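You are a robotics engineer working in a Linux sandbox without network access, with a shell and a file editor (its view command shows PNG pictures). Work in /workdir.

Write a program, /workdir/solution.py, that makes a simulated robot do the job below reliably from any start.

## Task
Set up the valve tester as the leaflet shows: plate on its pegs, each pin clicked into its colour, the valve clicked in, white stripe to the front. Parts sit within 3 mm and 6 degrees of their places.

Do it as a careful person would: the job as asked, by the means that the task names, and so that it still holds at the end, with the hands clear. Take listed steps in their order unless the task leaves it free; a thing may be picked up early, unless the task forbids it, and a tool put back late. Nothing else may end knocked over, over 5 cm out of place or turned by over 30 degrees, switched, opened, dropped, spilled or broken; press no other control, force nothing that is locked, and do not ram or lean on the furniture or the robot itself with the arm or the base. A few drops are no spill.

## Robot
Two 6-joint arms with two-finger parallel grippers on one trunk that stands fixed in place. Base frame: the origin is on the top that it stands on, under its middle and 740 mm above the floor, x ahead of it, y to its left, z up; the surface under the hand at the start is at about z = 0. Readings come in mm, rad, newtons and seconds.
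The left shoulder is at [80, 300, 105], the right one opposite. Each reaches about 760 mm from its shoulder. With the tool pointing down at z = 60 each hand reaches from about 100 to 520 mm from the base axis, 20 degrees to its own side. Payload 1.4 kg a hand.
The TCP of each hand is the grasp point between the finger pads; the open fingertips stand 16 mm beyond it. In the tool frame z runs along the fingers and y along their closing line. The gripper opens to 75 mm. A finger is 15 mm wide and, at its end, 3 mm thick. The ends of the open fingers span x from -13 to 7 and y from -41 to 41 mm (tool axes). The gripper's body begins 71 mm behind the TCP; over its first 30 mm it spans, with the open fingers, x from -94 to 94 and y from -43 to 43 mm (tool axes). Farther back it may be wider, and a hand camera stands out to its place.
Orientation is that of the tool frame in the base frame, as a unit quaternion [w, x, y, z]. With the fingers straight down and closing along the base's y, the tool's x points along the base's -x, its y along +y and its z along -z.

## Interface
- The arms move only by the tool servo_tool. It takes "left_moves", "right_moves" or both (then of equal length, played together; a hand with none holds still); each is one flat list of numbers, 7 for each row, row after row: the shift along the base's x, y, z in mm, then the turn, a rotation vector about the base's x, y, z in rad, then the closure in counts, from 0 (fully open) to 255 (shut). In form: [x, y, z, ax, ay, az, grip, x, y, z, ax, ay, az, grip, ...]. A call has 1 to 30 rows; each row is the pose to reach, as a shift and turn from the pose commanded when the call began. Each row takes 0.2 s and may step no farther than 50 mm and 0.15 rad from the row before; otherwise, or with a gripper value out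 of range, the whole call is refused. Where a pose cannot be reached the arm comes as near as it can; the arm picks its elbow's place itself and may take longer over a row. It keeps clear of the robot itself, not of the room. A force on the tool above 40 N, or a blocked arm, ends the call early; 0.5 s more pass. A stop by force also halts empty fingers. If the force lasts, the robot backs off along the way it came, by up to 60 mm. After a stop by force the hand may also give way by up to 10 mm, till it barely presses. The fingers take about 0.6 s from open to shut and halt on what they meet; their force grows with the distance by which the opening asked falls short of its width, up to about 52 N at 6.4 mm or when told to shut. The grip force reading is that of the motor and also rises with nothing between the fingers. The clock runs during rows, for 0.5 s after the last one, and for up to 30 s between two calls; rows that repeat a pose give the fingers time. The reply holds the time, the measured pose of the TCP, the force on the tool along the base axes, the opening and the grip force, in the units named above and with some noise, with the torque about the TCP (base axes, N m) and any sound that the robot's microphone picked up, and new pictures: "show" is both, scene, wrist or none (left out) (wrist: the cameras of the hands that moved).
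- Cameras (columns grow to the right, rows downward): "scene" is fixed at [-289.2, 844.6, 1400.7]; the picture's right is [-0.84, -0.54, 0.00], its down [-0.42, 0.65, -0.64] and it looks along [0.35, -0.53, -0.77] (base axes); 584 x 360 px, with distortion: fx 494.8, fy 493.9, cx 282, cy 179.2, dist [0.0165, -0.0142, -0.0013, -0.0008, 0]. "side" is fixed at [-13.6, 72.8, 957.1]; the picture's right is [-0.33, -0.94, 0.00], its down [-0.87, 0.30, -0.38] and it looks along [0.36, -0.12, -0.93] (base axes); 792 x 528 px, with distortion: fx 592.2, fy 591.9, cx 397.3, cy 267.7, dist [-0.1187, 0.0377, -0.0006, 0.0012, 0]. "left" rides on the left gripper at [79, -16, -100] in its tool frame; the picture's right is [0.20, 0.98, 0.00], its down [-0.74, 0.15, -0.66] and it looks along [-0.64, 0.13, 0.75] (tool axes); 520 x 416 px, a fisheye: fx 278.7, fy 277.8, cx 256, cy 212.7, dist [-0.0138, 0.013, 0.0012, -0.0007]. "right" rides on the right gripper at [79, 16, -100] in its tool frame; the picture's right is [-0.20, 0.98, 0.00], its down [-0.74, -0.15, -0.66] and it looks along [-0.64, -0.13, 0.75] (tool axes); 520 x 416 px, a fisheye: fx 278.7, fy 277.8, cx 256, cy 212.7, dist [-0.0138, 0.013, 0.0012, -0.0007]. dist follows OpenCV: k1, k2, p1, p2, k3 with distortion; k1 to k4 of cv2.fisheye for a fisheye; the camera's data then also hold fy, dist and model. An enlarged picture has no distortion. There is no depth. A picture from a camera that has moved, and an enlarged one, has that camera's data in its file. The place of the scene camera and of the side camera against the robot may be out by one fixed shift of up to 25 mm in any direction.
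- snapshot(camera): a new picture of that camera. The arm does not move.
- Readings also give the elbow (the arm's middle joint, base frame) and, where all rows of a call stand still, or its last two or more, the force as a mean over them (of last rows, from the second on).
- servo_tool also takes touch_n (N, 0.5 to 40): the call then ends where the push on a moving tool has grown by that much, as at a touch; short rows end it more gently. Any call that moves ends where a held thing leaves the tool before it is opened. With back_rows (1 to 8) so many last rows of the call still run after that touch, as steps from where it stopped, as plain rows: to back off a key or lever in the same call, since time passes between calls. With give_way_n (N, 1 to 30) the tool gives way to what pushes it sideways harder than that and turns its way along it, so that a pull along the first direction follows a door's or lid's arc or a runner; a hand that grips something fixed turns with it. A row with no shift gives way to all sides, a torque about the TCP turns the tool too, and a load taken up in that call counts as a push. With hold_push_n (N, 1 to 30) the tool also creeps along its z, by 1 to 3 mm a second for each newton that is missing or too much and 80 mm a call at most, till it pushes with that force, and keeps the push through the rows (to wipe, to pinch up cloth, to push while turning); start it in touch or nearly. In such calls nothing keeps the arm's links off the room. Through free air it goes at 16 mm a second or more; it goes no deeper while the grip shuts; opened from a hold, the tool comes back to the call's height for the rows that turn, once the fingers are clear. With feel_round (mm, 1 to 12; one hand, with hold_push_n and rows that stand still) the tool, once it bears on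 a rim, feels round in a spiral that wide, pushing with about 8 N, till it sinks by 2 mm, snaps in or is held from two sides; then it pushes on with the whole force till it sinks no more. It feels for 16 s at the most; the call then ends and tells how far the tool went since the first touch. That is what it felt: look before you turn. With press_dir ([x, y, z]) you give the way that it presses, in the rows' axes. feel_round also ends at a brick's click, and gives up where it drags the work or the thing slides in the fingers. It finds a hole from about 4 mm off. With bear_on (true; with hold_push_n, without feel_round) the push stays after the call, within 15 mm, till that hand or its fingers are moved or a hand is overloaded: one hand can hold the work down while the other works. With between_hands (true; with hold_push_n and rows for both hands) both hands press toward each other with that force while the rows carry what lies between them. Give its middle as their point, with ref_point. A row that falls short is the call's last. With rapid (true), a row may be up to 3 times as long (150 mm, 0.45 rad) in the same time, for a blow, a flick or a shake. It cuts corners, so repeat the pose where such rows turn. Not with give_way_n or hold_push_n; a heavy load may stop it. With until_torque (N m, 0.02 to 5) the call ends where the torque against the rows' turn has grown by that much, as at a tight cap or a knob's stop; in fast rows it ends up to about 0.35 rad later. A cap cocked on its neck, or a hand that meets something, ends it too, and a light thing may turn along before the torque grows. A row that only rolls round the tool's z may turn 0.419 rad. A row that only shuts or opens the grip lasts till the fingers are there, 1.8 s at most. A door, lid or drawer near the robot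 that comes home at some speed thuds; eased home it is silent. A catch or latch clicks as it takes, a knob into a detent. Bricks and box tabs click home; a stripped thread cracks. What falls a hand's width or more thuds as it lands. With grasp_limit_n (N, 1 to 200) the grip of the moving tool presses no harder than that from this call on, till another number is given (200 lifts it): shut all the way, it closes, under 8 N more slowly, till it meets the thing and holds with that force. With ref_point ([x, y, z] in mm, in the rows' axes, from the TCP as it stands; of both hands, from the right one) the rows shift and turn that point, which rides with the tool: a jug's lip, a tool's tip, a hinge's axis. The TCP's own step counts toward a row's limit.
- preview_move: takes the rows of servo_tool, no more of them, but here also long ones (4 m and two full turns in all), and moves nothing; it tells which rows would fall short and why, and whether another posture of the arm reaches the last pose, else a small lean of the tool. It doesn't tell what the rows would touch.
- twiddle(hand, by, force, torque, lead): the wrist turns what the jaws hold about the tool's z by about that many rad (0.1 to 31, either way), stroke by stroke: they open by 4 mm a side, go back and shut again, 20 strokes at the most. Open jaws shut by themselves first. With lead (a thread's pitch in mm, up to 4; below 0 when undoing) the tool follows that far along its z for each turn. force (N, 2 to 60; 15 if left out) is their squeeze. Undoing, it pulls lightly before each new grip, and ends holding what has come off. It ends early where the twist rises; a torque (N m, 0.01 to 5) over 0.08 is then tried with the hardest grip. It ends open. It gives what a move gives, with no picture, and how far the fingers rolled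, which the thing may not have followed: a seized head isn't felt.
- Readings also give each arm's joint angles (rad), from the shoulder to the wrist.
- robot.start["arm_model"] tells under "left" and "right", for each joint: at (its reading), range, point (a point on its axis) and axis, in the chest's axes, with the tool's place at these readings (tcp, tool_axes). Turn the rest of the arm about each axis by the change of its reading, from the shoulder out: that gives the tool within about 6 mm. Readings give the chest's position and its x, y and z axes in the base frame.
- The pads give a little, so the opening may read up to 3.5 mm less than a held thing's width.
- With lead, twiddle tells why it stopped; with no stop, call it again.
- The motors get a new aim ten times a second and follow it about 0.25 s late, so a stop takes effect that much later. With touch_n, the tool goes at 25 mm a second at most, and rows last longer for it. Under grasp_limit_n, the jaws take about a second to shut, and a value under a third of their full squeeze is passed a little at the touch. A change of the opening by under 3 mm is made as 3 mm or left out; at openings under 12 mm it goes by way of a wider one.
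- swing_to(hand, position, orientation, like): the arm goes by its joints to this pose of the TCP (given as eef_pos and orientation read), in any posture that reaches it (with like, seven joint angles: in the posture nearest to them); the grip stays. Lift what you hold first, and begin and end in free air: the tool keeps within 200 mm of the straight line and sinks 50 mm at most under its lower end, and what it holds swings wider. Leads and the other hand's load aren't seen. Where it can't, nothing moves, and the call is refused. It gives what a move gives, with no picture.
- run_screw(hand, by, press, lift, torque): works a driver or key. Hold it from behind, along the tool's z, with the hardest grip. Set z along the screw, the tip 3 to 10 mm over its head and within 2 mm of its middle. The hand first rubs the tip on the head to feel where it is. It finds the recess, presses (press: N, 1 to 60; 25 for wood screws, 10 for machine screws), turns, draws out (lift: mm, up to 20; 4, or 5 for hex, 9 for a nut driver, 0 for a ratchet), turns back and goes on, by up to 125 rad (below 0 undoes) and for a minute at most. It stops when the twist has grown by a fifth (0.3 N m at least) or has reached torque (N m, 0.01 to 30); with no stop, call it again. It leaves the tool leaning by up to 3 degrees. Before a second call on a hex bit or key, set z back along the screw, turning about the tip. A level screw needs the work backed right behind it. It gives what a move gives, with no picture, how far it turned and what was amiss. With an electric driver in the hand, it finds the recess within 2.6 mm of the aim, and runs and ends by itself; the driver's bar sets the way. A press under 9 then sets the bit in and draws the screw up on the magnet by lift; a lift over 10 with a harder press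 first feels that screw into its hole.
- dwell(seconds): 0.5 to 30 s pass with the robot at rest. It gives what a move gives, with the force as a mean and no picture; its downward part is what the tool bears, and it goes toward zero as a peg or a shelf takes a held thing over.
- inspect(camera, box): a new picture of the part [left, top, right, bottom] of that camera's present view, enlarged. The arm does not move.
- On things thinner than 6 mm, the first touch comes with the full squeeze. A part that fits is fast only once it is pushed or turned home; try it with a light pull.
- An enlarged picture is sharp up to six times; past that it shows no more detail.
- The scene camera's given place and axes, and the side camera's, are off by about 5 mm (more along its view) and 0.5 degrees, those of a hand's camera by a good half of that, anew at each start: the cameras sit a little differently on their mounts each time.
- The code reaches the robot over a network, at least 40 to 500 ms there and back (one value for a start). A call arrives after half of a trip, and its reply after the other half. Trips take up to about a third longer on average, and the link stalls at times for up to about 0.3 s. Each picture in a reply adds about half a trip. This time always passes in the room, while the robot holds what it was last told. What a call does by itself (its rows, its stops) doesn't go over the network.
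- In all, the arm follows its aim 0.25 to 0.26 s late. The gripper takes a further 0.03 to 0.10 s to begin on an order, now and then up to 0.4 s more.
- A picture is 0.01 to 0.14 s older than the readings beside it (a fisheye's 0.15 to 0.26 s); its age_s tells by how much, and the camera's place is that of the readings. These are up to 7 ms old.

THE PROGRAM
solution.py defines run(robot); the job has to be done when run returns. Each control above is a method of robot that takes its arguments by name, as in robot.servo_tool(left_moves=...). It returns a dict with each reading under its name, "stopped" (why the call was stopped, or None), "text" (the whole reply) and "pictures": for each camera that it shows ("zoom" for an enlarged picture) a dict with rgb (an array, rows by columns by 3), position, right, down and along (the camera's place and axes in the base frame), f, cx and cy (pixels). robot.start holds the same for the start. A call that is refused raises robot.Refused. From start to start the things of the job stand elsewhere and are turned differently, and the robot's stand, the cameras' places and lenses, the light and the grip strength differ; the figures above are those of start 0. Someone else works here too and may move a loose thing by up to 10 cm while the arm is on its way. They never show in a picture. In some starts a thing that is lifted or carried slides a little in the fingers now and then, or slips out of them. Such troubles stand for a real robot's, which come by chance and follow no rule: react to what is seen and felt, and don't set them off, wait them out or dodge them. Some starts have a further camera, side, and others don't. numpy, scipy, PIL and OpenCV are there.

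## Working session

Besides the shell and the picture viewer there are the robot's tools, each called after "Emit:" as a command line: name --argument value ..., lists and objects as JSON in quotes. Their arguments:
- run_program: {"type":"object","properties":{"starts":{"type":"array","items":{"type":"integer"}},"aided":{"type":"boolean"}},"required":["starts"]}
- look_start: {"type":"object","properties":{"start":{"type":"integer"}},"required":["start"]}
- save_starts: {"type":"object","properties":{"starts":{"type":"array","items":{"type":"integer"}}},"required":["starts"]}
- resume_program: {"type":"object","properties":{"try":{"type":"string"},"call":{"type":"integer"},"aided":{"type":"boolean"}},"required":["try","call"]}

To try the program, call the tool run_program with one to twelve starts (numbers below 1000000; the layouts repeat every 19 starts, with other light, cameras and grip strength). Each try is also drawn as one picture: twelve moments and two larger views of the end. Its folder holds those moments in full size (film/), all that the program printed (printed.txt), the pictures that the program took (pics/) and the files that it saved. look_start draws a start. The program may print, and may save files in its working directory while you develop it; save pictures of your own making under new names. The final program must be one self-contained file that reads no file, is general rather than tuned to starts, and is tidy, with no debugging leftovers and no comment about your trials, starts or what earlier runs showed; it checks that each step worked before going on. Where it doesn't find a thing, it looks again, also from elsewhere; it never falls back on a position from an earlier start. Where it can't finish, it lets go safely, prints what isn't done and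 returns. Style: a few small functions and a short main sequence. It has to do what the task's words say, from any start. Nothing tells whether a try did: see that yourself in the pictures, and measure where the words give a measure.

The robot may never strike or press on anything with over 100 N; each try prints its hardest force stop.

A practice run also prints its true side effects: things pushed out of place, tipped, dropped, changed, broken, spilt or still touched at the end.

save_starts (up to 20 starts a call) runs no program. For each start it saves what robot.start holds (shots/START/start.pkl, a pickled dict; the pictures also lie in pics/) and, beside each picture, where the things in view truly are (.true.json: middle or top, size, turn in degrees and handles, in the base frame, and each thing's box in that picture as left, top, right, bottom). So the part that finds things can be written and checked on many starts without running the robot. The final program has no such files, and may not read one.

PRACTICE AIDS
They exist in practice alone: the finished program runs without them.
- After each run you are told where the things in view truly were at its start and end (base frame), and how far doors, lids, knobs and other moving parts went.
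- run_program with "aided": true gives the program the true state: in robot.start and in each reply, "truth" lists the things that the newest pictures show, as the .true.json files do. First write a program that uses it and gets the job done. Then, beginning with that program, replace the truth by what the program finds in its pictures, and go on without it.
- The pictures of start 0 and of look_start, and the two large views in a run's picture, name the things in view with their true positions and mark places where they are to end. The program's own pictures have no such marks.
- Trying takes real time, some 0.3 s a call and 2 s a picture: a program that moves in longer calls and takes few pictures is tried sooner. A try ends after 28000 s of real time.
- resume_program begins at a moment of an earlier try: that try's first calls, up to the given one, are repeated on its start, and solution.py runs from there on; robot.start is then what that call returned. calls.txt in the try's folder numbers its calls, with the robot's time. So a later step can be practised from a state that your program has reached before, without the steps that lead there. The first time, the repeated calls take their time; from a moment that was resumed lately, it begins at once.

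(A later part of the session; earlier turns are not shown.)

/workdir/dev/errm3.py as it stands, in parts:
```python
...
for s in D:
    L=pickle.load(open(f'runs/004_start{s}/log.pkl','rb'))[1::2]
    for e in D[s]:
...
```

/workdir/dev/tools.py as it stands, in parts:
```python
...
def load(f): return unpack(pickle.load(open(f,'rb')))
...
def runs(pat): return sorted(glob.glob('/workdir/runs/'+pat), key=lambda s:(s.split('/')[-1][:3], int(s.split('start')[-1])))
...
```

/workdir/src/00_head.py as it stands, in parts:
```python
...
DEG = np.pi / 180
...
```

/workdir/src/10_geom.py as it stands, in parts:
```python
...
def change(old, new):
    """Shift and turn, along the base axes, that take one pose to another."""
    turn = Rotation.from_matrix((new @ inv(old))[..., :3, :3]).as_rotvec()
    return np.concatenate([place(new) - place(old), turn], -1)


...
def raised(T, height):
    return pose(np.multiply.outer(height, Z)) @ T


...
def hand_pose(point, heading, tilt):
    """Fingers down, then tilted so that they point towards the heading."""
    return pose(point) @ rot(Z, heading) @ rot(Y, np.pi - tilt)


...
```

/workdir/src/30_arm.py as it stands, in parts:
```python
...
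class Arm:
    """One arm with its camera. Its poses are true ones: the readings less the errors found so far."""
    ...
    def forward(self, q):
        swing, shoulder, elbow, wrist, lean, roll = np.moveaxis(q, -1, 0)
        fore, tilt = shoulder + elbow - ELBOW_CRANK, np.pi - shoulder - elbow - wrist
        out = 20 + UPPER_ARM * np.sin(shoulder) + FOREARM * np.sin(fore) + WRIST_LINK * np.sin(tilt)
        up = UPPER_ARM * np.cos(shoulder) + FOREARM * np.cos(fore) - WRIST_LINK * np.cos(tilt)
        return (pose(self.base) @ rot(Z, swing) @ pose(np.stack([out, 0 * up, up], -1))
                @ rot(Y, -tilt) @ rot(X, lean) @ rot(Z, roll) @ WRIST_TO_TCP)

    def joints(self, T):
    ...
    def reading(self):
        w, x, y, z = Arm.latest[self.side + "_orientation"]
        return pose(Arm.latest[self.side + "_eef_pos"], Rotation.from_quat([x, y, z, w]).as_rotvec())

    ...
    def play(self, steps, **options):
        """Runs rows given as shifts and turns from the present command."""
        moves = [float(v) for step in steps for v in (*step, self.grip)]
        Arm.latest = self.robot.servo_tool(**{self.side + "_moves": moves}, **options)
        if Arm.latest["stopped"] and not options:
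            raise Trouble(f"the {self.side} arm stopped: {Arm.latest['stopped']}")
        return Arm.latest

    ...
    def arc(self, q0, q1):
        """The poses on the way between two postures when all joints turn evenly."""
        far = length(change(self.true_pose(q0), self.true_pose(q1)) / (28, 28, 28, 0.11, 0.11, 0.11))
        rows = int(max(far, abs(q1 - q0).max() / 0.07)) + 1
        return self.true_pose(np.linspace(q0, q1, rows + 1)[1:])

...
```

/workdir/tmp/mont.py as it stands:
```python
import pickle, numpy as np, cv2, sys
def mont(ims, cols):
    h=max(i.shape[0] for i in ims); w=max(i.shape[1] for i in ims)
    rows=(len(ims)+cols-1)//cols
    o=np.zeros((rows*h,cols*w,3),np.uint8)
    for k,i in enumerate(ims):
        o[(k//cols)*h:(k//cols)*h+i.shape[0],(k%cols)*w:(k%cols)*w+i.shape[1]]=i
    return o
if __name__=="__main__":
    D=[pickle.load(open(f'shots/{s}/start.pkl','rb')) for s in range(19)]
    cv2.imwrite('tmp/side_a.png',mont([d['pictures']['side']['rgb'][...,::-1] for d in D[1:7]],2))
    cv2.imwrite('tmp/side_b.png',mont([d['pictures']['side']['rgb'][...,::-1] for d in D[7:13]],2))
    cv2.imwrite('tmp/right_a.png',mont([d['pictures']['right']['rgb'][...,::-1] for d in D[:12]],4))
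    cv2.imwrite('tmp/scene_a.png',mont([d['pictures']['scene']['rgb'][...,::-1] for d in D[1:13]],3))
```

```bash
cd /workdir; cat src/70_plan.py src/80_skills.py src/90_main.py dev/harness.py
```

```text
# ---------------------------------------------------------------- choosing grips

LIFT = 30


def comfort(arm, poses, opening, solids):
    """How well the hand can come down to each pose, from 0 to 3; minus infinity where it cannot."""
    flat, balls = poses.reshape(-1, 4, 4), arm.balls(opening)
    margin = np.minimum(arm.margin(flat), arm.margin(raised(flat, LIFT)))
    room = np.where(margin > 0.07, 6.0, 0)
    room[room > 0] *= (apply(flat[room > 0], balls[:, :3])[..., 2] - balls[:, 3]).min(-1) > place(flat[room > 0])[:, 2].clip(0, BOARD) - 1
    for height in (0, 8, 18, LIFT):
        room[room > 1] = np.minimum(room[room > 1], clearance(raised(flat[room > 1], height), balls, solids))
    return np.where(room > 1, room / 3 + ramp(margin, 0, 0.35), -np.inf).reshape(poses.shape[:-2])


def homing(bench, arm, part, grips):
    """The part's possible goal poses, and for each grip how well each can be reached and watched."""
    goals, solids = bench.tester @ part.goal @ rot(Z, part.spins), bench.solids(arm, part)[:-len(HAND_SOLIDS)]
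    tools = goals @ grips[:, None]
    ease = comfort(arm, tools, part.opening, solids)
    possible = np.isfinite(ease)
    eyes = place(raised(tools[possible], part.depth) @ arm.mount())
    ease[possible] += np.where(in_sight(eyes, place(goals[0]), solids), 0, -np.inf)
    return goals, ease


def plan(bench, part):
    """The arm, its grip, and a place to lay the part down first if no grip serves for the goal as well."""
    grips, liking = part.grips(part.pose)
    choices = []
    for arm in bench.nearest_arms(place(part.pose)):
        picks = liking + comfort(arm, part.pose @ grips, part.opening, bench.solids(arm, part)[:-len(HAND_SOLIDS)])
        homes = homing(bench, arm, part, grips)[1].max(1)
        if np.isfinite(picks + homes).any():
            return arm, grips[np.argmax(picks + homes)], None
        choices.append((arm, picks, homes))
    for arm, picks, homes in choices:
        usable = np.flatnonzero(np.isfinite(picks))
        if len(usable):
            for rest in resting_places(bench, arm, part, grips[np.isfinite(homes)]):
                solids = bench.solids(arm, part)[:-len(HAND_SOLIDS)]
                both = 2 * picks[usable] + comfort(arm, rest @ grips[usable], part.opening, solids)
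                if np.isfinite(both).any():
                    return arm, grips[usable[both.argmax()]], rest
    raise Trouble(f"no grip reaches the {part.name}")


def resting_places(bench, arm, part, next_grips):
    """Free places on the board, first those where the part can best be taken by one of the next grips."""
    solids = bench.solids(arm, part)[:-len(HAND_SOLIDS)]
    x, y, heading = every(np.arange(-80, 150, 25), np.sign(arm.base[1]) * np.arange(160, 350, 25), HEADINGS)
    rests = part.resting(apply(bench.tester, np.c_[x, y, 0 * x]) * (1, 1, 0), heading)
    on_board = abs(apply(inv(bench.tester) @ rests, part.balls[:, :3])[..., :2] - (32, 0)) < (128, 358)
    rests = rests[on_board.all((1, 2)) & (clearance(rests, part.balls, solids) > 14)]
    liking = -length(place(rests) - place(part.pose)) / 200
    if len(next_grips):
        liking += comfort(arm, rests[:, None] @ next_grips, part.opening + 10, solids).max(1).clip(-5)
    return rests[np.argsort(-liking)]


# ---------------------------------------------------------------- handling

def pick(bench, arm, part, grip):
    """Comes down on a part, looking again on the way, grips it and lifts it."""
    bench.park(bench.other(arm))
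    bench.go(arm, raised(part.pose @ grip, LIFT))
    arm.set_opening(part.opening, grasp_limit_n=part.squeeze)
    for height, lower in ((LIFT, 12), (12, 0)):
        arm.settle(raised(part.pose @ grip, height), 1.5)
        view = arm.look(apply(part.pose, (0, 0, part.middle)), part.size + 5)
        seen, score = fit(part.shown(part.pose), [view], part.pose, np.multiply(part.spread(part.pose), 0.5))
        if score < 0.25:
            raise Trouble(f"the {part.name} has moved")
        part.pose = seen
        arm.settle(raised(part.pose @ grip, height), 1.2, 2)
        arm.line(raised(part.pose @ grip, lower), 5)
    arm.settle(part.pose @ grip, 1.2, 3)
    arm.set_opening(0)
    arm.load, arm.held = part, inv(arm.tool()) @ part.pose
    check_hold(arm)
    arm.line(raised(arm.tool(), LIFT), 6)
    check_hold(arm)


def check_hold(arm):
    if arm.width() < 1.5:
        part, arm.load = arm.load, None
        raise Trouble(f"the {part.name} is not between the fingers")


def let_go(arm):
    part, arm.load = arm.load, None
    part.pose = arm.tool() @ arm.held
    arm.set_opening(arm.width() + part.opening - part.thickness + 2)
    arm.line(raised(arm.tool(), LIFT), 6)


def lay_down(bench, arm, rest):
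    tool = rest @ inv(arm.held)
    bench.go(arm, raised(tool, LIFT))
    check_hold(arm)
    for height in (8, 0):
        arm.line(raised(tool, height), 5)
        arm.settle(raised(tool, height), 1.5, 2)
    let_go(arm)


def look_at_goal(bench, arm, part):
    """A view of the part's place, its camera put right by the landmarks there."""
    point = apply(bench.tester @ part.goal, (0, 0, part.middle + part.depth / 2))
    view = arm.look(point, part.size)
    seen = fit(part.landmark, [view], bench.tester, (1.5, 1.5, 1.5, 0, 0, 0), 4)[0]
    view.camera = bench.tester @ inv(seen) @ view.camera
    return view


def measure(bench, arm, part, reach=3):
    """Sees with both cameras where the held part is; returns its shift and turn from its goal."""
    check_hold(arm)
    views = [look_at_goal(bench, one, part) for one in (arm, bench.other(arm))]
    part.pose, score = fit(part.shape, views, arm.tool() @ arm.held, np.multiply(part.in_hand, reach / 4), reach)
    arm.held = inv(arm.tool()) @ part.pose
    return change(part.target, part.pose)


def line_up(bench, arm, part):
    """Brings the held part to just over its holes."""
    for _ in range(8):
        off = measure(bench, arm, part)
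        aside, height = length(off[:2]) + part.size * abs(off[5]) * (len(part.spins) == 1), off[2] - part.depth
        if aside < 1 and height < 3.5 and length(off[3:5]) < 2 * DEG:
            return
        arm.settle(raised(part.target, part.depth + 2) @ inv(arm.held), 0.6)


def insert(bench, arm, part):
    goals, ease = homing(bench, arm, part, inv(arm.held)[None])
    part.target = goals[ease.argmax()]
    hover = raised(part.target, part.depth + 12)
    bench.go(arm, hover @ inv(arm.held))
    arm.settle(hover @ inv(arm.held), 2)
    watcher, point = bench.other(arm), place(part.target)
    bench.go(watcher, bench.station(watcher, point, part.elevation, 210 + part.size, [place(arm.tool() @ arm.mount())], part))
    measure(bench, arm, part, 7)
    for _ in range(5):
        line_up(bench, arm, part)
        arm.line(raised(part.target, part.depth - 6) @ inv(arm.held), 2, touch_n=8)
        if measure(bench, arm, part)[2] < part.depth - 3:
            break
        arm.line(raised(part.target, part.depth + 3) @ inv(arm.held), 2)
    else:
        raise Trouble(f"the {part.name} does not find its way in")
    for _ in range(3):
        arm.play(np.zeros((12, 6)), hold_push_n=part.push or 4, press_dir=[0, 0, -1])
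        if measure(bench, arm, part)[2] < 1:
            break
    let_go(arm)
    off = fit(part.shown(part.pose), [look_at_goal(bench, one, part) for one in bench.arms], part.pose, part.in_hand)[0]
    part.pose = off
    return change(part.target, off)


def install(bench, part):
    for _ in range(4):
        bench.find(part)
        arm, grip, rest = plan(bench, part)
        pick(bench, arm, part, grip)
        if rest is None:
            insert(bench, arm, part)
            bench.done.append(part)
            return
        lay_down(bench, arm, rest)


def run(robot):
    bench = Bench(robot)
    bench.find_tester()
    for region in REGIONS[1::-1]:
        bench.survey(region)
    for part in bench.parts:
        install(bench, part)
    for arm in bench.arms:
        bench.park(arm)

import pickle as _pk, time as _time, traceback as _tb, sys as _sys
np.set_printoptions(precision=1, suppress=True, linewidth=200)
_f = open('out.txt', 'w'); _N = [0, 0]; _S = {}
D6 = np.array([1, 1, 1, 57.3, 57.3, 57.3])
def P(*a):
    print(f"[{_N[0]} {Arm.latest['time']:.0f}s]" if Arm.latest else '', *a, file=_f, flush=True)
def _overlay(v, items):
    im = np.nan_to_num(v.rgb).astype(np.uint8)[..., ::-1].copy()
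    for j, (shape, T) in enumerate(items):
        eye = apply(inv(T), v.camera[:3, 3])
        for corners, _ in shape:
            for u in np.clip(v.project(apply(T, outline(corners, eye)[0])), -1000, 2000):
                cv2.circle(im, (int(u[0] * 16), int(u[1] * 16)), 14, [(255, 0, 255), (0, 255, 0)][j % 2], -1, cv2.LINE_AA, 4)
    return im
def _wrap(owner, name, after=None, before=None):
    get = (lambda: owner[name]) if isinstance(owner, dict) else (lambda: getattr(owner, name))
    try: f = get()
    except (KeyError, AttributeError): return
    def g(*a, **k):
        if before: before(*a, **k)
        t = _time.process_time(); r = f(*a, **k); _S['cpu'] = _time.process_time() - t
        if after: after(r, *a, **k)
        return r
    owner.__setitem__(name, g) if isinstance(owner, dict) else setattr(owner, name, g)
class _Robot:
    def __init__(self, r): self._r, self.start, self.Refused = r, r.start, r.Refused
    def __getattr__(self, name):
        f = getattr(self._r, name)
        def g(**k):
            r = f(**k); _N[0] += 1
            if name == 'servo_tool':
                side = 'left' if 'left_moves' in k else 'right'; m = np.reshape(k[side + '_moves'], (-1, 7))
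                opts = {a: b for a, b in k.items() if not a.endswith('moves')}
                extra = {a: b for a, b in r.items() if a not in self.start and b is not None}
                if opts or r['stopped'] or extra or _S.get('loud') or m[-1, 6] != _S.get(side):
                    print(f"   [{_N[0]} {r['time']:.0f}s] {side[0]} n{len(m)}", m[-1, :3], opts or '', 'pos', np.array(r[side + '_eef_pos']), 'F', np.array(r[side + '_ft_force']),
                          'w', r[side + '_gripper_width'], r['stopped'] or '', extra or '', file=_f, flush=True)
                _S[side] = m[-1, 6]
            return r
        return g
def _looked(v, arm, point, radius):
    _N[1] += 1; v.n = _N[1]; v.side = arm.side; v.width = arm.width(); v.given = v.camera.copy()
    d = dict(v.__dict__); d['rgb'] = cv2.imencode('.png', v.rgb.astype(np.uint8))[1]; _pk.dump(d, open(f'v{v.n:03}.pkl', 'wb'))
def _fitted(r, shape, views, start, spread, reach=5):
    caller = _sys._getframe(2).f_code.co_name
    if caller in ('best_fit', '<listcomp>', 'guesses', 'survey', '<genexpr>'): return
    _pk.dump(dict(caller=caller, views=[(v.n, v.camera) for v in views], start=start, spread=spread, reach=reach, result=r, part=_S.get('part')), _log); _log.flush()
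    if caller == 'look_at_goal': views[0].reg = f'{views[0].side[0]}{views[0].n} {r[1]:.2f} {change(start, r[0])[:3]}'; views[0].lm = shape, start; return
    P(f'  fit {caller}', [getattr(v, 'reg', v.n) for v in views], f'{r[1]:.2f}', 'moved', change(start, r[0]) * D6)
    for v in views: cv2.imwrite(f'o{v.n:03}.jpg', _overlay(v, [(shape, r[0])] + ([v.lm] if hasattr(v, 'lm') else [])))
def _best(r, part, views, guesses, reach):
    if r is not None:
        sc = fit.__wrapped__(part.shown(r), views, r, part.spread(r), 3)[1]
        P(f'  seen {part.name} v{views[0].n} {sc:.2f}', place(r), 'z-axis', (r[:3, 2] * 100).round(), f'hd {np.degrees(heading_of(r[:, 0] if r[2, 2] > .7 else r[:, 2])):.0f}')
        if reach < 9:
            for v in views: cv2.imwrite(f'o{v.n:03}.jpg', _overlay(v, [(part.shown(r), r)]))
def _planned(r, bench, part):
    t = part.pose @ r[1]
    P(f'plan {part.name} {_S["cpu"]:.1f}s', r[0].side, 'tool z', (t[:3, 2] * 100).round(), 'x', (t[:3, 0] * 100).round(), 'grip', place(r[1]), 'rest', None if r[2] is None else place(r[2]))
_log = open('fits.pkl', 'wb'); _G = globals(); _fit = fit
_wrap(Arm, 'look', _looked); _wrap(_G, 'fit', _fitted); fit.__wrapped__ = _fit; _wrap(_G, 'best_fit', _best); _wrap(_G, 'plan', _planned)
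_wrap(_G, 'measure', lambda r, *a, **k: P('     off', r * D6))
_wrap(_G, 'install', None, lambda b, p: (_S.update(part=p.name, bench=b), P('=====', p.name)))
for _n in ('pick', 'insert', 'lay_down', 'let_go', 'line_up', 'press_home', 'recover'): _wrap(_G, _n, None, lambda *a, _n=_n, **k: P('--', _n))
_wrap(_G, 'insert', lambda r, *a: P('inserted', r * D6 if r is not None else ''))
_wrap(Bench, 'survey', lambda r, b, region: P('survey', region, f'{_S["cpu"]:.1f}s cups', [tuple(c[:2].round().astype(int).tolist()) for c in b.cups]))
_wrap(Bench, 'find_tester', lambda r, b: (P('tester', place(b.tester), np.degrees(heading_of(b.tester[:, 0])).round(1)), _pk.dump(dict(T=b.tester, errors=[a.errors for a in b.arms]), open('cal.pkl', 'wb'))))
Trouble.__init__ = lambda self, *a: (Exception.__init__(self, *a), P('TROUBLE', *a))[0]
_run = run
def run(robot):
    _pk.dump({k: v for k, v in robot.start.items()}, open('start.pkl', 'wb'))
    try: _run(_Robot(robot))
    except Exception: P('CRASH', _tb.format_exc())
    P('end; pictures', _N[1], 'cpu', round(_time.process_time()))
```

```bash
cd /workdir; cat dev/tools.py dev/fake.py; cat m.py; cat mk.sh; ls runs | head -50; ls runs/009_start5 | head -30; cat runs/009_start5/calls.txt | sed -n 1,12p | cut -c1-220
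```

```text
import glob,pickle,sys,os
sys.path.insert(0,'/workdir/tmp')
from mont import mont
exec(''.join(open(f).read() for f in sorted(glob.glob('/workdir/src/*.py'))))
np.set_printoptions(precision=2, suppress=True, linewidth=170)
def unpack(d):
    v=View.__new__(View); v.__dict__.update(d); v.rgb=v.rgb.astype(np.float32); return v
def load(f): return unpack(pickle.load(open(f,'rb')))
def ortho(v,T,x0,x1,y0,y1,s,step=10,gain=1):
    u,w=np.meshgrid(np.arange(x0,x1,1/s),np.arange(y0,y1,1/s))
    im=np.nan_to_num(v.colours(apply(T,np.stack([u,w,0*u],-1))))
    im=np.clip(im*gain,0,255).astype(np.uint8)[...,::-1].copy(); o=im.copy()
    for x in range(int(np.ceil(x0/step))*step,int(x1),step):
        cv2.line(o,(int((x-x0)*s),0),(int((x-x0)*s),9999),(255,255,255),1); cv2.putText(im,str(x),(int((x-x0)*s)+1,10),0,.35,(0,255,255))
    for y in range(int(np.ceil(y0/step))*step,int(y1),step):
        cv2.line(o,(0,int((y-y0)*s)),(9999,int((y-y0)*s)),(255,255,255),1); cv2.putText(im,str(y),(0,int((y-y0)*s)-2),0,.35,(0,255,255))
    return cv2.addWeighted(im,.7,o,.3,0)
def plane(o,a,b):
    T=np.eye(4); T[:3,0]=a; T[:3,1]=b; T[:3,2]=np.cross(a,b); T[:3,3]=o; return T
def runs(pat): return sorted(glob.glob('/workdir/runs/'+pat), key=lambda s:(s.split('/')[-1][:3], int(s.split('start')[-1])))
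class Rb: pass
def cal(d):
    c=pickle.load(open(d+'/cal.pkl','rb')); rb=Rb(); rb.start=pickle.load(open(d+'/start.pkl','rb'))
    arms={s:Arm(rb,s) for s in ('left','right')}
    for a,e in zip(arms.values(),c['errors']): a.errors=e
    tr={t['name']:t for t in rb.start['truth']}
    return arms,c,tr
def reload(d,name,arms):
    v=load(f'{d}/{name}.pkl'); a=arms[v.side]; v.tool=a.true_pose(a.joints(v.reading)); v.camera=v.tool@a.mount(); return v
def overlay(v,items,crop=None,gain=1,size=None):
    im=np.clip(np.nan_to_num(v.rgb)*gain,0,255).astype(np.uint8)[...,::-1].copy(); k=1; o=np.zeros(2)
    if crop is not None:
        c=v.project(np.array(crop[0],float)); r=crop[1]*v.f/np.linalg.norm(v.camera[:3,3]-crop[0]); size=size or 520; k=size/2/r; o=c-r
        im=cv2.warpAffine(im,np.array([[k,0,-o[0]*k],[0,k,-o[1]*k]]),(size,size),flags=cv2.INTER_CUBIC)
    for j,(shape,T) in enumerate(items):
        eye=apply(inv(T),v.camera[:3,3])
        for corners,_ in shape:
            p,out=outline(corners,eye)
            for u in (v.project(apply(T,p))-o)*k: cv2.circle(im,(int(u[0]*16),int(u[1]*16)),16,[(255,0,255),(0,255,0),(255,255,0)][j%3],-1,cv2.LINE_AA,4)
    return im
def true_pose(T,tr,name):
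    tc=np.array(tr['card valve tester']['centre']); t=tr[name]
    return T@pose(np.array(t['centre'])-(tc[0]-35,tc[1],BLOCK_TOP),Z*(t['yaw']+90)*DEG)
def tune(build,params,cases,steps,rounds=3):
    """cases: [views,T,spread]; coordinate search on the fit score"""
    params=dict(params)
    def total(p,upd=False):
        s=0
        for c in cases:
            T,sc=fit(build(p,*c[3:]),c[0],c[1],c[2],1.5); s+=sc
            if upd: c[1]=T
        return s/len(cases)
    for r in range(rounds):
        total(params,True)
        for k,st in steps.items():
            ds=np.array([-2,-1,0,1,2])*st/1.6**r
            sc=np.array([total({**params,k:params[k]+d}) for d in ds]); w=np.exp((sc-sc.max())/(.25*np.ptp(sc)+1e-9)); params[k]=round(float(params[k]+w@ds/w.sum()),2)
        print(params,round(total(params),3),flush=True)
    return params
# dry run of the planner on the true layouts
exec(open('/workdir/dev/tools.py').read())
import time
def make(tx,ty):
    rb=Rb(); rb.start=pickle.load(open('/workdir/shots/0/start.pkl','rb')); b=Bench(rb)
    for a in b.arms: a.tool=lambda a=a: a.park
    b.tester=pose((tx-37,ty,BLOCK_TOP))
    cups=dict(green=(-70,-180),red=(-70,-230),black=(-70,-280),yellow=(-20,-205),blue=(-20,-255))
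    b.cups=[np.array((tx+x,ty+y,31.)) for x,y in cups.values()]
    for p in b.parts[1:6]: x,y=cups[p.name.split()[0]]; p.pose=pose((tx+x,ty+y,31))
    b.parts[0].pose=pose((tx-5,ty+262,11)); b.parts[6].pose=pose((tx+60,ty-225,27),Z*25*DEG)
    return b
def desc(a,t): return f'[tilt {np.degrees(np.arccos(-t[2,2]))*np.sign(-t[2,0]):.0f} hd {np.degrees(heading_of(-t[:,0] if abs(t[2,0])<.9 else t[:,2])):.0f} m {a.margin(t):.2f}]'
def solve(b,p,show=True):
    s=p.name[:4]; n=0
    for k in range(4):
        t0=time.time()
        try: a,g,rest=plan(b,p)
        except Trouble as e: s+=' FAIL'; n=9; break
        s+=f' {a.side[0]}{desc(a,p.pose@g)}'; n+=1
        if rest is None:
            goals,e=homing(b,a,p,g[None]); p.pose=goals[e.argmax()]; s+=f'->{desc(a,p.pose@g)} {time.time()-t0:.1f}s'; break
        s+=f' along {apply(g,(0,0,11))[2]:.0f} rest {apply(inv(b.tester),place(rest))[:2].round()} {time.time()-t0:.1f}s'; p.pose=rest
    else: s+=' LOOP'; n=9
    if n==9: p.pose=b.tester@p.goal
    b.done.append(p)
    if show or n>2: print(s,flush=True)
    return n
#!/usr/bin/env python3
# m.py out cols [scale] files...
import sys,cv2,numpy as np,os
sys.path.insert(0,'/workdir/tmp')
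from mont import mont
out,cols=sys.argv[1],int(sys.argv[2]); fs=sys.argv[3:]; sc=1
try: sc=float(fs[0]); fs=fs[1:]
except ValueError: pass
ims=[]
for f in fs:
    i=cv2.imread(f)
    if sc!=1: i=cv2.resize(i,None,fx=sc,fy=sc,interpolation=cv2.INTER_AREA if sc<1 else cv2.INTER_CUBIC)
    cv2.putText(i,os.path.basename(f)[:-4],(3,12),0,.45,(0,0,0),3); cv2.putText(i,os.path.basename(f)[:-4],(3,12),0,.45,(0,255,255),1); ims.append(i)
cv2.imwrite(out,mont(ims,cols))
#!/bin/bash
cd /workdir; cat src/*.py "$@" > solution.py; python3 -m py_compile solution.py && wc -l solution.py
002_start0
003_start0
004_start0
004_start3
004_start9
005_start0
005_start8
006_start0
007_start0
008_start1
008_start2
008_start25
008_start26
008_start28
008_start3
008_start4
008_start48
008_start51
008_start52
008_start72
009_start5
009_start8
cal.pkl
calls.txt
film
film.png
fits.pkl
o020.jpg
o021.jpg
o022.jpg
o023.jpg
o024.jpg
o025.jpg
o026.jpg
o027.jpg
o028.jpg
o029.jpg
o030.jpg
o031.jpg
o032.jpg
o033.jpg
o034.jpg
o035.jpg
o036.jpg
o037.jpg
o038.jpg
o039.jpg
o040.jpg
o041.jpg
o042.jpg
o043.jpg
o044.jpg
1 1.1 s servo_tool
2 4.2 s servo_tool
3 5.3 s servo_tool
4 8.4 s servo_tool
5 11.7 s servo_tool
6 11.9 s inspect
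7 14.0 s servo_tool
8 14.2 s inspect
9 18.2 s servo_tool
10 18.4 s inspect
11 21.0 s servo_tool
12 21.2 s inspect
```

View /workdir/start0/pics/000_side.png

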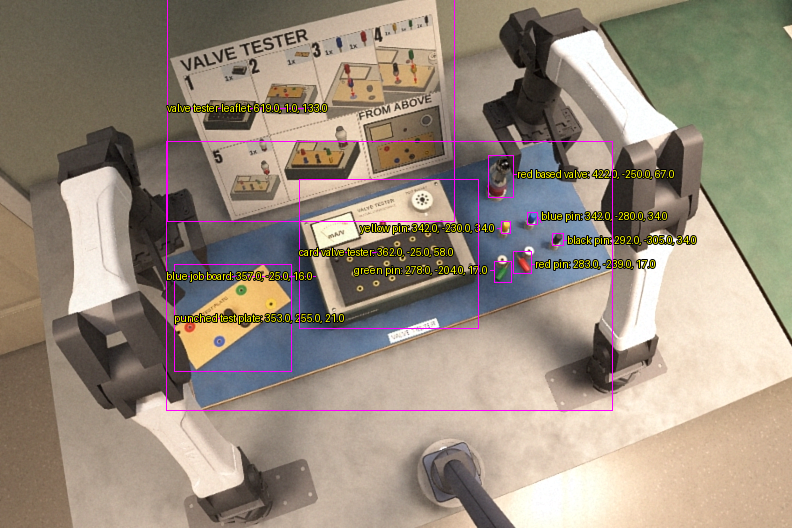

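```bash
cd /workdir; sed -n 1,400p runs/009_start5/out.txt | grep -o "'[a-z_ ]*[a-z]':" | sort | uniq -c | sort -rn | head; cat > dev/e6.py <<'EOF'

import pickle
def run(robot):
    arm = Arm(robot, 'right'); log = []
    arm.slack = lambda q: 0 * q
    C = [arm.reading()]
    def send(Ts, tag, **o):
        r = arm.play(change(C[0], np.array(Ts)), **o); C[0] = Ts[-1]
        log.append(dict(tag=tag, t=r['time'], C=C[0], qc=arm.joints(C[0]), T=arm.reading(), q=arm.joints(arm.reading()), qr=np.array(r['right_joint angles']), F=r['right_ft_force'], keys={k: v for k, v in r.items() if k not in robot.start}))
    q0 = arm.joints(arm.reading())
    q1 = arm.joints(hand_pose((300, -280, 250), 0, 30 * DEG))
    send(list(arm.arc(q0, q1)), 'go')
    for i in range(4): send([C[0]], 'hold')
    q2 = arm.joints(hand_pose((330, -60, 190), 45 * DEG, 25 * DEG))
    send(list(arm.arc(q1, q2)), 'go')
    for i in range(6): send([C[0]], 'hold')
    for j, s in enumerate((0.003, 0.003, 0.003, 0.006, 0.006, 0.006)):
        q = q2.copy()
        for d in [1] * 8 + [-1] * 14 + [1] * 6:
            q[j] += d * s
            send([arm.forward(q)] * 2, f'j{j}')
    for d in (20, -20, -20, 20, 10, -10, 5, -5):
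        send([raised(C[0], d)], 'z')
        for i in range(3): send([C[0]], 'hold')
    pickle.dump(log, open('log.pkl', 'wb'))
EOF
./mk.sh dev/e6.py
```

```text
     67 'right_mean force':
     67 'left_mean force':
      5 'touch_n':
      2 'grasp_limit_n':
      1 'press_dir':
      1 'hold_push_n':
1025 solution.py
```

Emit:
run_program --starts '[5,8,9]'

```text
start 5: the program ran to its end; ended at 232 s after 212 calls; force stops 0; side effects: none; picture: runs/010_start5/film.png
truly, at the start (base frame, mm): punched test plate middle [305.0, 271.0, 21.0], turned -162.0 degrees; red pin middle [242.0, -205.0, 34.0], turned -90.0 degrees; blue pin middle [292.0, -230.0, 34.0], turned -90.0 degrees; black pin middle [242.0, -255.0, 34.0], turned -90.0 degrees; green pin middle [242.0, -155.0, 34.0], turned -90.0 degrees; yellow pin middle [292.0, -180.0, 34.0], turned -90.0 degrees; red based valve middle [372.0, -200.0, 67.0], turned -65.0 degrees; card valve tester middle [312.0, 25.0, 58.0], turned -90.0 degrees; blue job board middle [307.0, 25.0, 16.0], turned -90.0 degrees; valve tester leaflet middle [564.0, 32.0, 133.0], turned -88.0 degrees
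truly, at the end (base frame, mm): punched test plate middle [305.0, 271.0, 21.0], turned -162.0 degrees; red pin middle [242.0, -205.0, 34.0], turned -90.0 degrees; blue pin middle [292.0, -230.0, 34.0], turned -90.0 degrees; black pin middle [242.0, -255.0, 34.0], turned -90.0 degrees; green pin middle [242.0, -155.0, 34.0], turned -90.0 degrees; yellow pin middle [292.0, -180.0, 34.0], turned -90.0 degrees; red based valve middle [372.0, -200.0, 67.0], turned -65.0 degrees; card valve tester middle [312.0, 25.0, 58.0], turned -90.0 degrees; blue job board middle [307.0, 25.0, 16.0], turned -90.0 degrees; valve tester leaflet middle [564.0, 32.0, 133.0], turned -88.0 degrees

start 8: the program ran to its end; ended at 232 s after 212 calls; force stops 0; side effects: none; picture: runs/010_start8/film.png
truly, at the start (base frame, mm): punched test plate middle [357.0, 237.0, 21.0], turned -86.0 degrees; red pin middle [292.0, -255.0, 34.0], turned -90.0 degrees; blue pin middle [342.0, -280.0, 34.0], turned -90.0 degrees; black pin middle [292.0, -305.0, 34.0], turned -90.0 degrees; green pin middle [292.0, -205.0, 34.0], turned -90.0 degrees; yellow pin middle [342.0, -230.0, 34.0], turned -90.0 degrees; red based valve middle [422.0, -250.0, 67.0], turned -65.0 degrees; card valve tester middle [362.0, -25.0, 58.0], turned -90.0 degrees; blue job board middle [357.0, -25.0, 16.0], turned -90.0 degrees; valve tester leaflet middle [610.0, -25.0, 133.0], turned -90.0 degrees
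truly, at the end (base frame, mm): punched test plate middle [357.0, 237.0, 21.0], turned -86.0 degrees; red pin middle [292.0, -255.0, 34.0], turned -90.0 degrees; blue pin middle [342.0, -280.0, 34.0], turned -90.0 degrees; black pin middle [292.0, -305.0, 34.0], turned -90.0 degrees; green pin middle [292.0, -205.0, 34.0], turned -90.0 degrees; yellow pin middle [342.0, -230.0, 34.0], turned -90.0 degrees; red based valve middle [422.0, -250.0, 67.0], turned -65.0 degrees; card valve tester middle [362.0, -25.0, 58.0], turned -90.0 degrees; blue job board middle [357.0, -25.0, 16.0], turned -90.0 degrees; valve tester leaflet middle [610.0, -25.0, 133.0], turned -90.0 degrees

start 9: the program ran to its end; ended at 200 s after 212 calls; force stops 0; side effects: none; picture: runs/010_start9/film.png
truly, at the start (base frame, mm): punched test plate middle [307.0, 187.0, 21.0], turned -86.0 degrees; red pin middle [242.0, -305.0, 34.0], turned -90.0 degrees; blue pin middle [292.0, -330.0, 34.0], turned -90.0 degrees; black pin middle [242.0, -355.0, 34.0], turned -90.0 degrees; green pin middle [257.0, -241.0, 17.0], turned 69.0 degrees; yellow pin middle [292.0, -280.0, 34.0], turned -90.0 degrees; red based valve middle [372.0, -300.0, 67.0], turned -65.0 degrees; card valve tester middle [312.0, -75.0, 58.0], turned -90.0 degrees; blue job board middle [307.0, -75.0, 16.0], turned -90.0 degrees; valve tester leaflet middle [560.0, -75.0, 133.0], turned -90.0 degrees
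truly, at the end (base frame, mm): punched test plate middle [307.0, 187.0, 21.0], turned -86.0 degrees; red pin middle [242.0, -305.0, 34.0], turned -90.0 degrees; blue pin middle [292.0, -330.0, 34.0], turned -90.0 degrees; black pin middle [242.0, -355.0, 34.0], turned -90.0 degrees; green pin middle [257.0, -241.0, 17.0], turned 69.0 degrees; yellow pin middle [292.0, -280.0, 34.0], turned -90.0 degrees; red based valve middle [372.0, -300.0, 67.0], turned -65.0 degrees; card valve tester middle [312.0, -75.0, 58.0], turned -90.0 degrees; blue job board middle [307.0, -75.0, 16.0], turned -90.0 degrees; valve tester leaflet middle [560.0, -75.0, 133.0], turned -90.0 degrees
```

```bash
cd /workdir; cat > tmp/a1.py <<'EOF'
exec(open('/workdir/dev/tools.py').read())
np.set_printoptions(precision=1)
for d in runs('010*'):
    L=pickle.load(open(d+'/log.pkl','rb')); print(d)
    for l in L[:12]:
        if d.endswith('5'): print(l['tag'],round(l['t'],1),change(l['C'],l['T'])[:3],(l['q']-l['qc'])*1000, l['F'])
    for j in range(6):
        S=[l for l in L if l['tag']==f'j{j}']; q0=S[-1]['qc'][j]
        print(f'j{j} lag mrad',np.array([(l['qr'][j]-l['qc'][j])*1000 for l in S]).round().astype(int))
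    if d.endswith('5'):
        for l in L[-32:]: print(l['tag'],round(l['t'],1),l['C'][2,3].round(1),change(l['C'],l['T'])[:3],(l['q']-l['qc'])*1000,l['F'])
print(L[3]['keys'])
EOF
python3 tmp/a1.py
```

```text
/workdir/runs/010_start5
go 2.9 [ 1.3  0.6 -0.2] [-1.8 11.2 -9.1  5.3  6.4  4. ] [1.7, -1.4, 3.1]
hold 3.8 [ 1.3  0.7 -0.2] [-1.3 11.2 -9.1  5.3  6.2  3.6] [1.9, -2.1, 2.8]
hold 4.7 [ 1.3  0.7 -0.2] [-1.3 11.2 -9.1  5.3  6.7  5.5] [1.8, -1.4, 2.3]
hold 5.6 [ 1.3  0.7 -0.3] [-1.3 11.  -8.5  4.9  6.7  5.5] [1.6, -1.5, 1.5]
hold 6.5 [ 1.3  0.7 -0.3] [-1.3 11.  -8.5  4.9  6.7  5.5] [1.7, -1.0, 2.5]
go 9.4 [-1.1 -6.2  0.2] [-10.8  -9.4   7.5  11.8  -1.1  -2.5] [-4.0, -4.2, -3.5]
hold 10.4 [-1.2 -6.2  0.2] [-10.6 -10.1   8.3  11.3  -1.   -2. ] [-2.5, -3.2, -3.1]
hold 11.3 [-1.2 -6.1  0.3] [-10.4  -9.7   7.5  11.7  -1.1  -2.2] [-2.6, -2.4, -3.0]
hold 12.2 [-1.2 -6.   0.3] [-10.2  -9.5   7.2  11.7  -1.2  -2.4] [-2.3, -2.7, -2.7]
hold 13.1 [-1.2 -5.9  0.4] [-10.9  -9.7   7.3  11.3   1.   -2.1] [-2.8, -2.3, -2.6]
hold 14.0 [-1.1 -5.9  0.4] [-11.1  -9.4   6.9  11.4   1.1  -2. ] [-2.7, -2.4, -2.1]
hold 14.9 [-1.1 -5.8  0.5] [-10.9  -9.1   6.1  11.8   1.   -2.2] [-3.0, -2.7, -2.6]
j0 lag mrad [-9 -9 -7 -4 -6 -3 -6 -4 -1  0  1  3  4  3  5  8  4  3  3  4  5  5  2  0 -1 -4 -5 -5]
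j1 lag mrad [ -9 -12 -13 -13 -16 -17 -20 -11  -9  -6  -3   0   3   6   9  12  13   5   8   8   9  10   7   4   1   0  -3  -6]
j2 lag mrad [-1440 -1443 -1446 -1449 -1452 -1455 -1458 -1461 -1458 -1455 -1452 -1449 -1446 -1443 -1440 -1437 -1434 -1431 -1428 -1425 -1422 -1419 -1422 -1425 -1428 -1431 -1434 -1437]
j3 lag mrad [305 299 293 287 281 275 269 263 269 275 281 287 293 299 305 311 317 323 329 333 339 347 339 335 327 323 317 309]
j4 lag mrad [1094 1088 1082 1078 1072 1070 1064 1058 1064 1070 1074 1080 1086 1092 1098 1102 1110 1114 1120 1126 1132 1138 1132 1126 1120 1116 1108 1104]
j5 lag mrad [1484 1476 1469 1463 1457 1449 1445 1437 1445 1451 1455 1461 1467 1473 1479 1485 1491 1497 1503 1509 1515 1521 1515 1509 1503 1497 1493 1487]
z 203.3 210.0 [-0.1 -0.   3.1] [ -0.4 -14.5   8.7 -12.   -1.4 -10.2] [-3.2, -3.9, -5.2]
hold 204.2 210.0 [-0.1  0.1  3.2] [ -0.2 -14.1   7.8 -11.6  -1.5 -10.4] [-3.0, -2.7, -3.4]
hold 205.1 210.0 [-0.   0.1  3.2] [ -0.4 -13.8   7.4 -11.5  -1.4 -10.2] [-3.3, -2.0, -2.7]
hold 206.0 210.0 [-0.   0.2  3.3] [ -0.2 -13.4   6.6 -11.   -1.5 -10.4] [-3.8, -1.9, -3.5]
z 206.9 190.0 [ 0.1 -0.5  2.7] [ -2.    9.7 -24.2  22.5   0.1  -6.3] [2.2, 3.5, 3.5]
hold 207.8 190.0 [-0.1 -0.4  2.5] [ -1.4   9.2 -22.7  21.5  -0.1  -6.8] [1.1, 1.7, 2.4]
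hold 208.8 190.0 [-0.1 -0.4  2.4] [ -1.4   9.1 -22.2  21.1  -0.1  -6.8] [3.0, 1.4, 1.5]
hold 209.7 190.0 [-0.1 -0.5  2.4] [ -1.7   8.8 -21.9  21.1  -0.1  -6.6] [0.9, 2.3, 2.2]
z 210.6 170.0 [ 1.   0.4 -1.4] [ -1.5  21.5 -23.3  20.9  -0.4  -5.5] [4.9, 4.1, 3.6]
hold 211.5 170.0 [ 0.9  0.4 -1.6] [ -1.3  21.  -22.   20.   -0.5  -5.6] [2.3, 3.4, 3.2]
hold 212.4 170.0 [ 0.9  0.4 -1.6] [ -1.3  21.  -22.   20.   -0.5  -5.6] [2.3, 3.5, 1.9]
hold 213.3 170.0 [ 0.8  0.4 -1.6] [ -1.1  20.8 -21.7  20.   -0.5  -5.8] [3.3, 4.3, 2.3]
z 214.2 190.0 [ 0.6  1.  -2.8] [ 0.1  5.2  4.6 -6.4  0.3 -5.9] [-2.1, -1.9, -4.3]
hold 215.1 190.0 [ 0.6  1.1 -2.7] [ 0.3  5.6  3.8 -5.9  0.2 -6.1] [-0.6, -0.6, -2.1]
hold 216.1 190.0 [ 0.6  1.1 -2.6] [ 0.3  5.7  3.3 -5.5  0.2 -6.1] [-1.1, -0.7, -1.8]
hold 217.0 190.0 [ 0.6  1.1 -2.5] [ 0.3  5.7  2.8 -5.1  0.2 -6.1] [-0.4, -0.4, -2.6]
z 217.9 200.0 [-0.5  0.5 -0.4] [ 1.6 -5.7  9.4 -8.8 -0.8 -6.4] [-1.8, -3.1, -3.0]
hold 218.8 200.0 [-0.4  0.5 -0.3] [ 1.4 -5.2  8.6 -8.3 -0.8 -6.2] [-2.1, -2.3, -2.7]
hold 219.7 200.0 [-0.4  0.5 -0.2] [ 1.4 -5.1  8.  -7.9 -0.8 -6.2] [-2.3, -2.1, -1.5]
hold 220.6 200.0 [-0.4  0.6 -0.2] [ 1.6 -4.9  7.7 -7.9 -0.9 -6.4] [-1.7, -1.7, -2.5]
z 221.5 190.0 [-0.2  0.2  1.9] [ -0.1   5.3 -14.6  12.8   0.4  -5.7] [2.6, 1.5, 2.9]
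hold 222.4 190.0 [-0.3  0.1  1.8] [ -0.1   4.6 -13.5  12.3   0.4  -5.7] [1.5, 1.3, 3.1]
hold 223.4 190.0 [-0.3  0.1  1.8] [ -0.1   4.6 -13.5  12.3   0.4  -5.7] [1.5, 1.3, 1.3]
hold 224.3 190.0 [-0.3  0.1  1.7] [ -0.5   6.7 -16.1  15.    1.   -6.2] [1.9, 1.5, 2.1]
z 225.2 195.0 [ 0.1  0.5 -1.7] [ 0.3  1.5  4.9 -4.8 -0.4 -5.9] [-3.0, -2.2, -3.9]
hold 226.1 195.0 [ 0.2  0.5 -1.6] [ 0.1  1.9  4.  -4.3 -0.3 -5.8] [-1.5, -2.0, -2.5]
hold 227.0 195.0 [ 0.2  0.5 -1.6] [ 0.1  1.9  4.  -4.3 -0.3 -5.8] [-1.9, -2.5, -2.3]
hold 227.9 195.0 [ 0.4  0.4 -1.5] [-0.5  2.3  3.1 -3.8 -0.1 -5.2] [-0.5, -0.9, -1.9]
z 228.8 190.0 [ 0.1 -0.7  0.6] [-3.1  4.6 -9.1 10.   1.8 -5.6] [3.8, 5.4, 5.0]
hold 229.8 190.0 [-0.4 -0.6 -0.2] [-1.2  5.2 -7.2 10.1  0.2 -5.2] [1.1, 3.3, 2.6]
hold 230.7 190.0 [-0.4 -0.6 -0.3] [-1.2  5.1 -6.7  9.7  0.2 -5.2] [2.4, 2.5, 2.6]
hold 231.6 190.0 [-0.4 -0.7 -0.3] [-1.5  4.9 -6.4  9.7  0.2 -5. ] [0.7, 2.3, 1.7]
/workdir/runs/010_start8
j0 lag mrad [-5 -8 -7 -7 -6 -8 -5 -3  0 -1  2  4  5  6  6  5  6  4  5  5  4  4  3  1  0 -3 -2 -4]
j1 lag mrad [ -8 -11 -14 -12 -15 -18 -12 -15 -12  -9  -6  -3   0   3   6   9  12  15  16  12  15  18  15  12   9   6   3   0]
j2 lag mrad [-1441 -1444 -1447 -1450 -1453 -1456 -1459 -1462 -1459 -1456 -1453 -1450 -1447 -1444 -1441 -1438 -1435 -1432 -1429 -1426 -1423 -1420 -1423 -1426 -1429 -1432 -1435 -1438]
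j3 lag mrad [307 301 293 287 281 275 269 263 269 273 276 282 288 294 300 306 312 318 324 330 336 342 336 330 324 318 312 308]
j4 lag mrad [1093 1087 1081 1075 1069 1063 1057 1051 1057 1063 1070 1076 1082 1088 1094 1100 1106 1114 1118 1126 1132 1138 1132 1126 1124 1116 1110 1104]
j5 lag mrad [1486 1480 1472 1466 1460 1454 1448 1442 1450 1449 1455 1461 1467 1473 1479 1485 1491 1497 1503 1509 1515 1521 1515 1509 1503 1497 1491 1485]
/workdir/runs/010_start9
j0 lag mrad [-3 -6 -7 -3 -3 -4 -4 -5 -2 -1  1  2  5  6  6  5  8  6  5  7  6  9  6  5  4 -1 -2 -4]
j1 lag mrad [ -6  -9  -7 -10 -13  -9 -12 -11  -8  -5  -2   1   2   7  10  11  14  17  20  21  14  17  14  11   8   5   2  -1]
j2 lag mrad [-1441 -1444 -1447 -1450 -1453 -1456 -1459 -1462 -1459 -1456 -1453 -1450 -1447 -1444 -1441 -1438 -1435 -1432 -1429 -1426 -1423 -1420 -1423 -1426 -1429 -1432 -1435 -1438]
j3 lag mrad [302 296 290 284 278 272 266 260 266 270 276 282 288 294 300 306 312 318 324 330 336 340 334 330 322 318 314 306]
j4 lag mrad [1094 1088 1082 1076 1070 1064 1058 1052 1060 1066 1072 1078 1084 1090 1096 1102 1108 1114 1120 1126 1132 1138 1132 1128 1120 1114 1108 1102]
j5 lag mrad [1482 1476 1470 1464 1458 1452 1446 1439 1446 1452 1458 1464 1470 1476 1482 1488 1494 1500 1506 1511 1518 1524 1518 1512 1506 1500 1493 1487]
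{'left_mean force': [0.55, -0.2, -0.02], 'right_mean force': [2.11, -0.88, 3.19], "right joints allow a turn about the tool's z of": [2.094, -2.269]}
```

```bash
cd /workdir; cat > tmp/a1.py <<'EOF'
exec(open('/workdir/dev/tools.py').read())
np.set_printoptions(precision=1)
for d in runs('010*'):
    L=pickle.load(open(d+'/log.pkl','rb')); print(d)
    for j in range(6):
        S=[l for l in L if l['tag']==f'j{j}']; q0=S[-1]['qc'][j]
        if d.endswith('5'): print(f'   cmd',np.array([(l['qc'][j]-q0)*1000 for l in S]).round().astype(int))
        print(f'j{j} pos',np.array([(l['q'][j]-q0)*1000 for l in S]).round().astype(int))
print(L[11]['q'],L[11]['qr']); np.set_printoptions(precision=3);print(L[11]['q'],L[11]['qr'])
S=[l for l in L if l['tag']=='j1']
for l in S: print((l['q']-L[11]['q']).round(4)*1000, l['F'])
EOF
python3 tmp/a1.py
```

```text
/workdir/runs/010_start5
   cmd [  3   6   9  12  15  18  21  24  21  18  15  12   9   6   3   0  -3  -6  -9 -12 -15 -18 -15 -12  -9  -6  -3   0]
j0 pos [ -7  -2   4   9  11  15  16  19  19  18  16  14  14   9   7   8   2  -1  -6  -7  -9 -13 -12 -11 -10  -9  -7  -4]
   cmd [  3   6   9  12  15  18  21  24  21  18  15  12   9   6   3   0  -3  -6  -9 -12 -15 -18 -15 -12  -9  -6  -3   0]
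j1 pos [-2 -2  0  4  4  6  6 16 16 16 16 16 16 16 14 14 14  4  2  1 -3 -3 -6 -3 -3 -3 -3 -3]
   cmd [  3   6   9  12  15  18  21  24  21  18  15  12   9   6   3   0  -3  -6  -9 -12 -15 -18 -15 -12  -9  -6  -3   0]
j2 pos [ 3  3  5 11  9  9 22 22 22 21 23 23 20  9  9  9 11  3  3 -2 -3 -9 -8 -8 -8 -7 -7 -4]
   cmd [  6  12  18  24  30  36  42  48  42  36  30  24  18  12   6   0  -6 -12 -18 -24 -30 -36 -30 -24 -18 -12  -6   0]
j3 pos [  1   1   3  12  22  22  33  34  33  33  30  27  19  22  16   8   6  -1  -6 -10 -12 -29 -28 -28 -25 -25 -17  -8]
   cmd [  6  12  18  24  30  36  42  48  42  36  30  24  18  12   6   0  -6 -12 -18 -24 -30 -36 -30 -24 -18 -12  -6   0]
j4 pos [  5   4   9  24  23  33  41  41  41  39  37  35  22  19  18   3   3  -8  -7 -17 -18 -27 -27 -28 -23 -18 -16  -2]
   cmd [  6  12  18  24  30  36  42  48  42  36  30  24  18  12   6   0  -6 -12 -18 -24 -30 -36 -30 -24 -18 -12  -6   0]
j5 pos [  1   1  12  22  22  32  34  41  41  42  40  35  31  27  20   6   5  -6  -7 -18 -19 -31 -31 -25 -25 -24 -13 -10]
/workdir/runs/010_start8
j0 pos [ -2  -2   2   5   7  11  16  21  21  17  15  15  13  11   8   4   2  -2  -3  -7 -11 -14 -13 -11 -10  -9  -6  -5]
j1 pos [-3 -3 -3  3  3  3 14 13 13 13 12 12 12 13 11 11 11 11  9  1  4  4  4  4  4  4  2  3]
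j2 pos [ -1   1   6   7  17  18  20  21  22  21  21  18  16  10   9   8   4   4   1 -10  -9 -10 -10  -8 -12 -11  -3  -3]
j3 pos [  3   1  15  16  25  25  36  37  36  36  33  27  28  23  19   7   3  -3  -3 -15 -15 -24 -24 -23 -23 -12 -14  -6]
j4 pos [  3   6   5  20  19  36  35  37  35  36  30  29  29  18  19   2   3  -1  -6 -20 -20 -27 -27 -28 -23 -15 -12  -6]
j5 pos [  2   2   9  16  21  27  34  43  39  40  36  34  23  21  12  12   2   2 -10 -19 -19 -28 -28 -28 -25 -21 -12 -12]
/workdir/runs/010_start9
j0 pos [  1  -1   2  10  12  13  17  19  19  17  16  14  13  12   8   5   5   0  -4  -6  -9 -10  -9  -7  -6  -8  -6  -5]
j1 pos [ 2  1  4  4  4 12 10 14 14 15 14 14 15 15 15 13 13 13 13 11  2  2  2  2  2  2  0  0]
j2 pos [ -3   3   4   5  14  14  21  21  21  20  20  20  17  13  12   4   4   3  -5  -3 -14 -18 -19 -18 -17 -17  -8   0]
j3 pos [  6   8  17  17  18  26  26  38  37  37  39  35  28  25  20  12  10   3  -6 -11 -11 -28 -27 -27 -20 -18 -18  -6]
j4 pos [ -2   4  14  14  25  25  34  45  43  44  39  34  32  18  19   5   6 -10 -10 -12 -18 -21 -21 -20 -18 -16 -13  -2]
j5 pos [  2   2  12  12  23  33  33  43  43  43  38  32  27  19  19  14   6   0  -8  -9 -20 -25 -26 -25 -20 -20  -9 -10]
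[0.7 0.1 1.4 1.1 0.  0. ] [ 0.7  0.1  0.   1.4  1.1  1.6 -0. ]
[0.719 0.127 1.441 1.148 0.014 0.047] [ 0.719  0.124  0.     1.445  1.147  1.557 -0.047]
[-1.7  8.5 -8.4 -1.9  8.5 10.9] [0.2, 0.9, 1.1]
[-0.2  8.  -6.8 -5.7  9.7 11.8] [1.6, 0.1, 2.1]
[ 0.2 10.9 -7.3 -8.2  9.5 11.4] [-1.8, -2.9, -3.6]
[-0.5 10.8 -5.9 -9.6  9.4 10.2] [-1.1, -1.8, -1.0]
[ -0.9  10.8  -5.4 -10.    9.6  10.6] [-0.6, -0.9, 1.2]
[-1.4 18.9 -6.7 -8.3 10.7 12. ] [-1.4, -1.9, 0.1]
[ -2.2  16.8  -3.6 -11.7  12.2  12.5] [0.7, 0.3, 1.6]
[ -2.1  21.3  -5.4 -10.3  11.2  10.8] [-0.1, -0.7, 1.0]
[ -2.1  21.2  -4.8 -10.8  11.2  10.8] [-1.1, -1.7, -0.2]
[ -2.3  21.6  -5.7 -10.3  11.3  10.9] [-2.7, -2.7, -2.4]
[  0.8  20.6  -4.8 -11.2   8.3  12.2] [1.5, -0.5, -0.5]
[  0.6  20.9  -5.1 -11.1   8.4  12.4] [-0.4, -1.3, -1.2]
[ -0.3  21.7  -7.2 -10.    8.4  11.4] [1.7, 2.4, 1.8]
[ -0.3  21.6  -6.7 -10.4   8.4  11.4] [1.1, 0.8, -0.2]
[  0.6  22.   -6.7 -10.7   8.   10.6] [0.0, -0.4, -1.4]
[ -0.4  19.4  -4.3 -15.3   9.2  12.1] [2.4, 2.3, 1.1]
[ -0.9  19.7  -5.3 -14.5   9.4  12.5] [0.3, 1.1, 0.0]
[ -0.   19.8  -6.3 -13.7   9.   11.8] [2.0, 1.5, -0.1]
[  0.4  19.8  -6.7 -13.3   8.8  11.4] [1.3, 0.8, -1.5]
[  0.9  18.1  -6.4 -13.8   8.   11. ] [1.4, 1.2, 0.2]
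[ -0.8   8.7  -8.3 -11.6   9.6  11.1] [3.2, 1.3, 1.0]
[ -0.8   9.   -9.9 -10.3   9.6  11.1] [1.4, 1.0, -0.1]
[ -0.6   8.8 -10.1  -9.9   9.6  10.9] [3.0, 3.1, 1.7]
[  0.1   8.5  -9.4 -10.2   9.7  12.1] [2.6, 2.0, 1.0]
[  0.1   8.5  -9.4 -10.2   9.7  12.1] [2.7, 1.9, 1.5]
[ -0.5   8.7  -9.3 -10.5   9.9  12.7] [2.3, 1.2, 2.3]
[  0.4   6.5  -5.8 -13.6   8.9  12. ] [-0.4, -0.3, -0.5]
[  0.9   6.4  -5.7 -13.6   8.7  11.6] [0.8, -0.1, 0.4]
```

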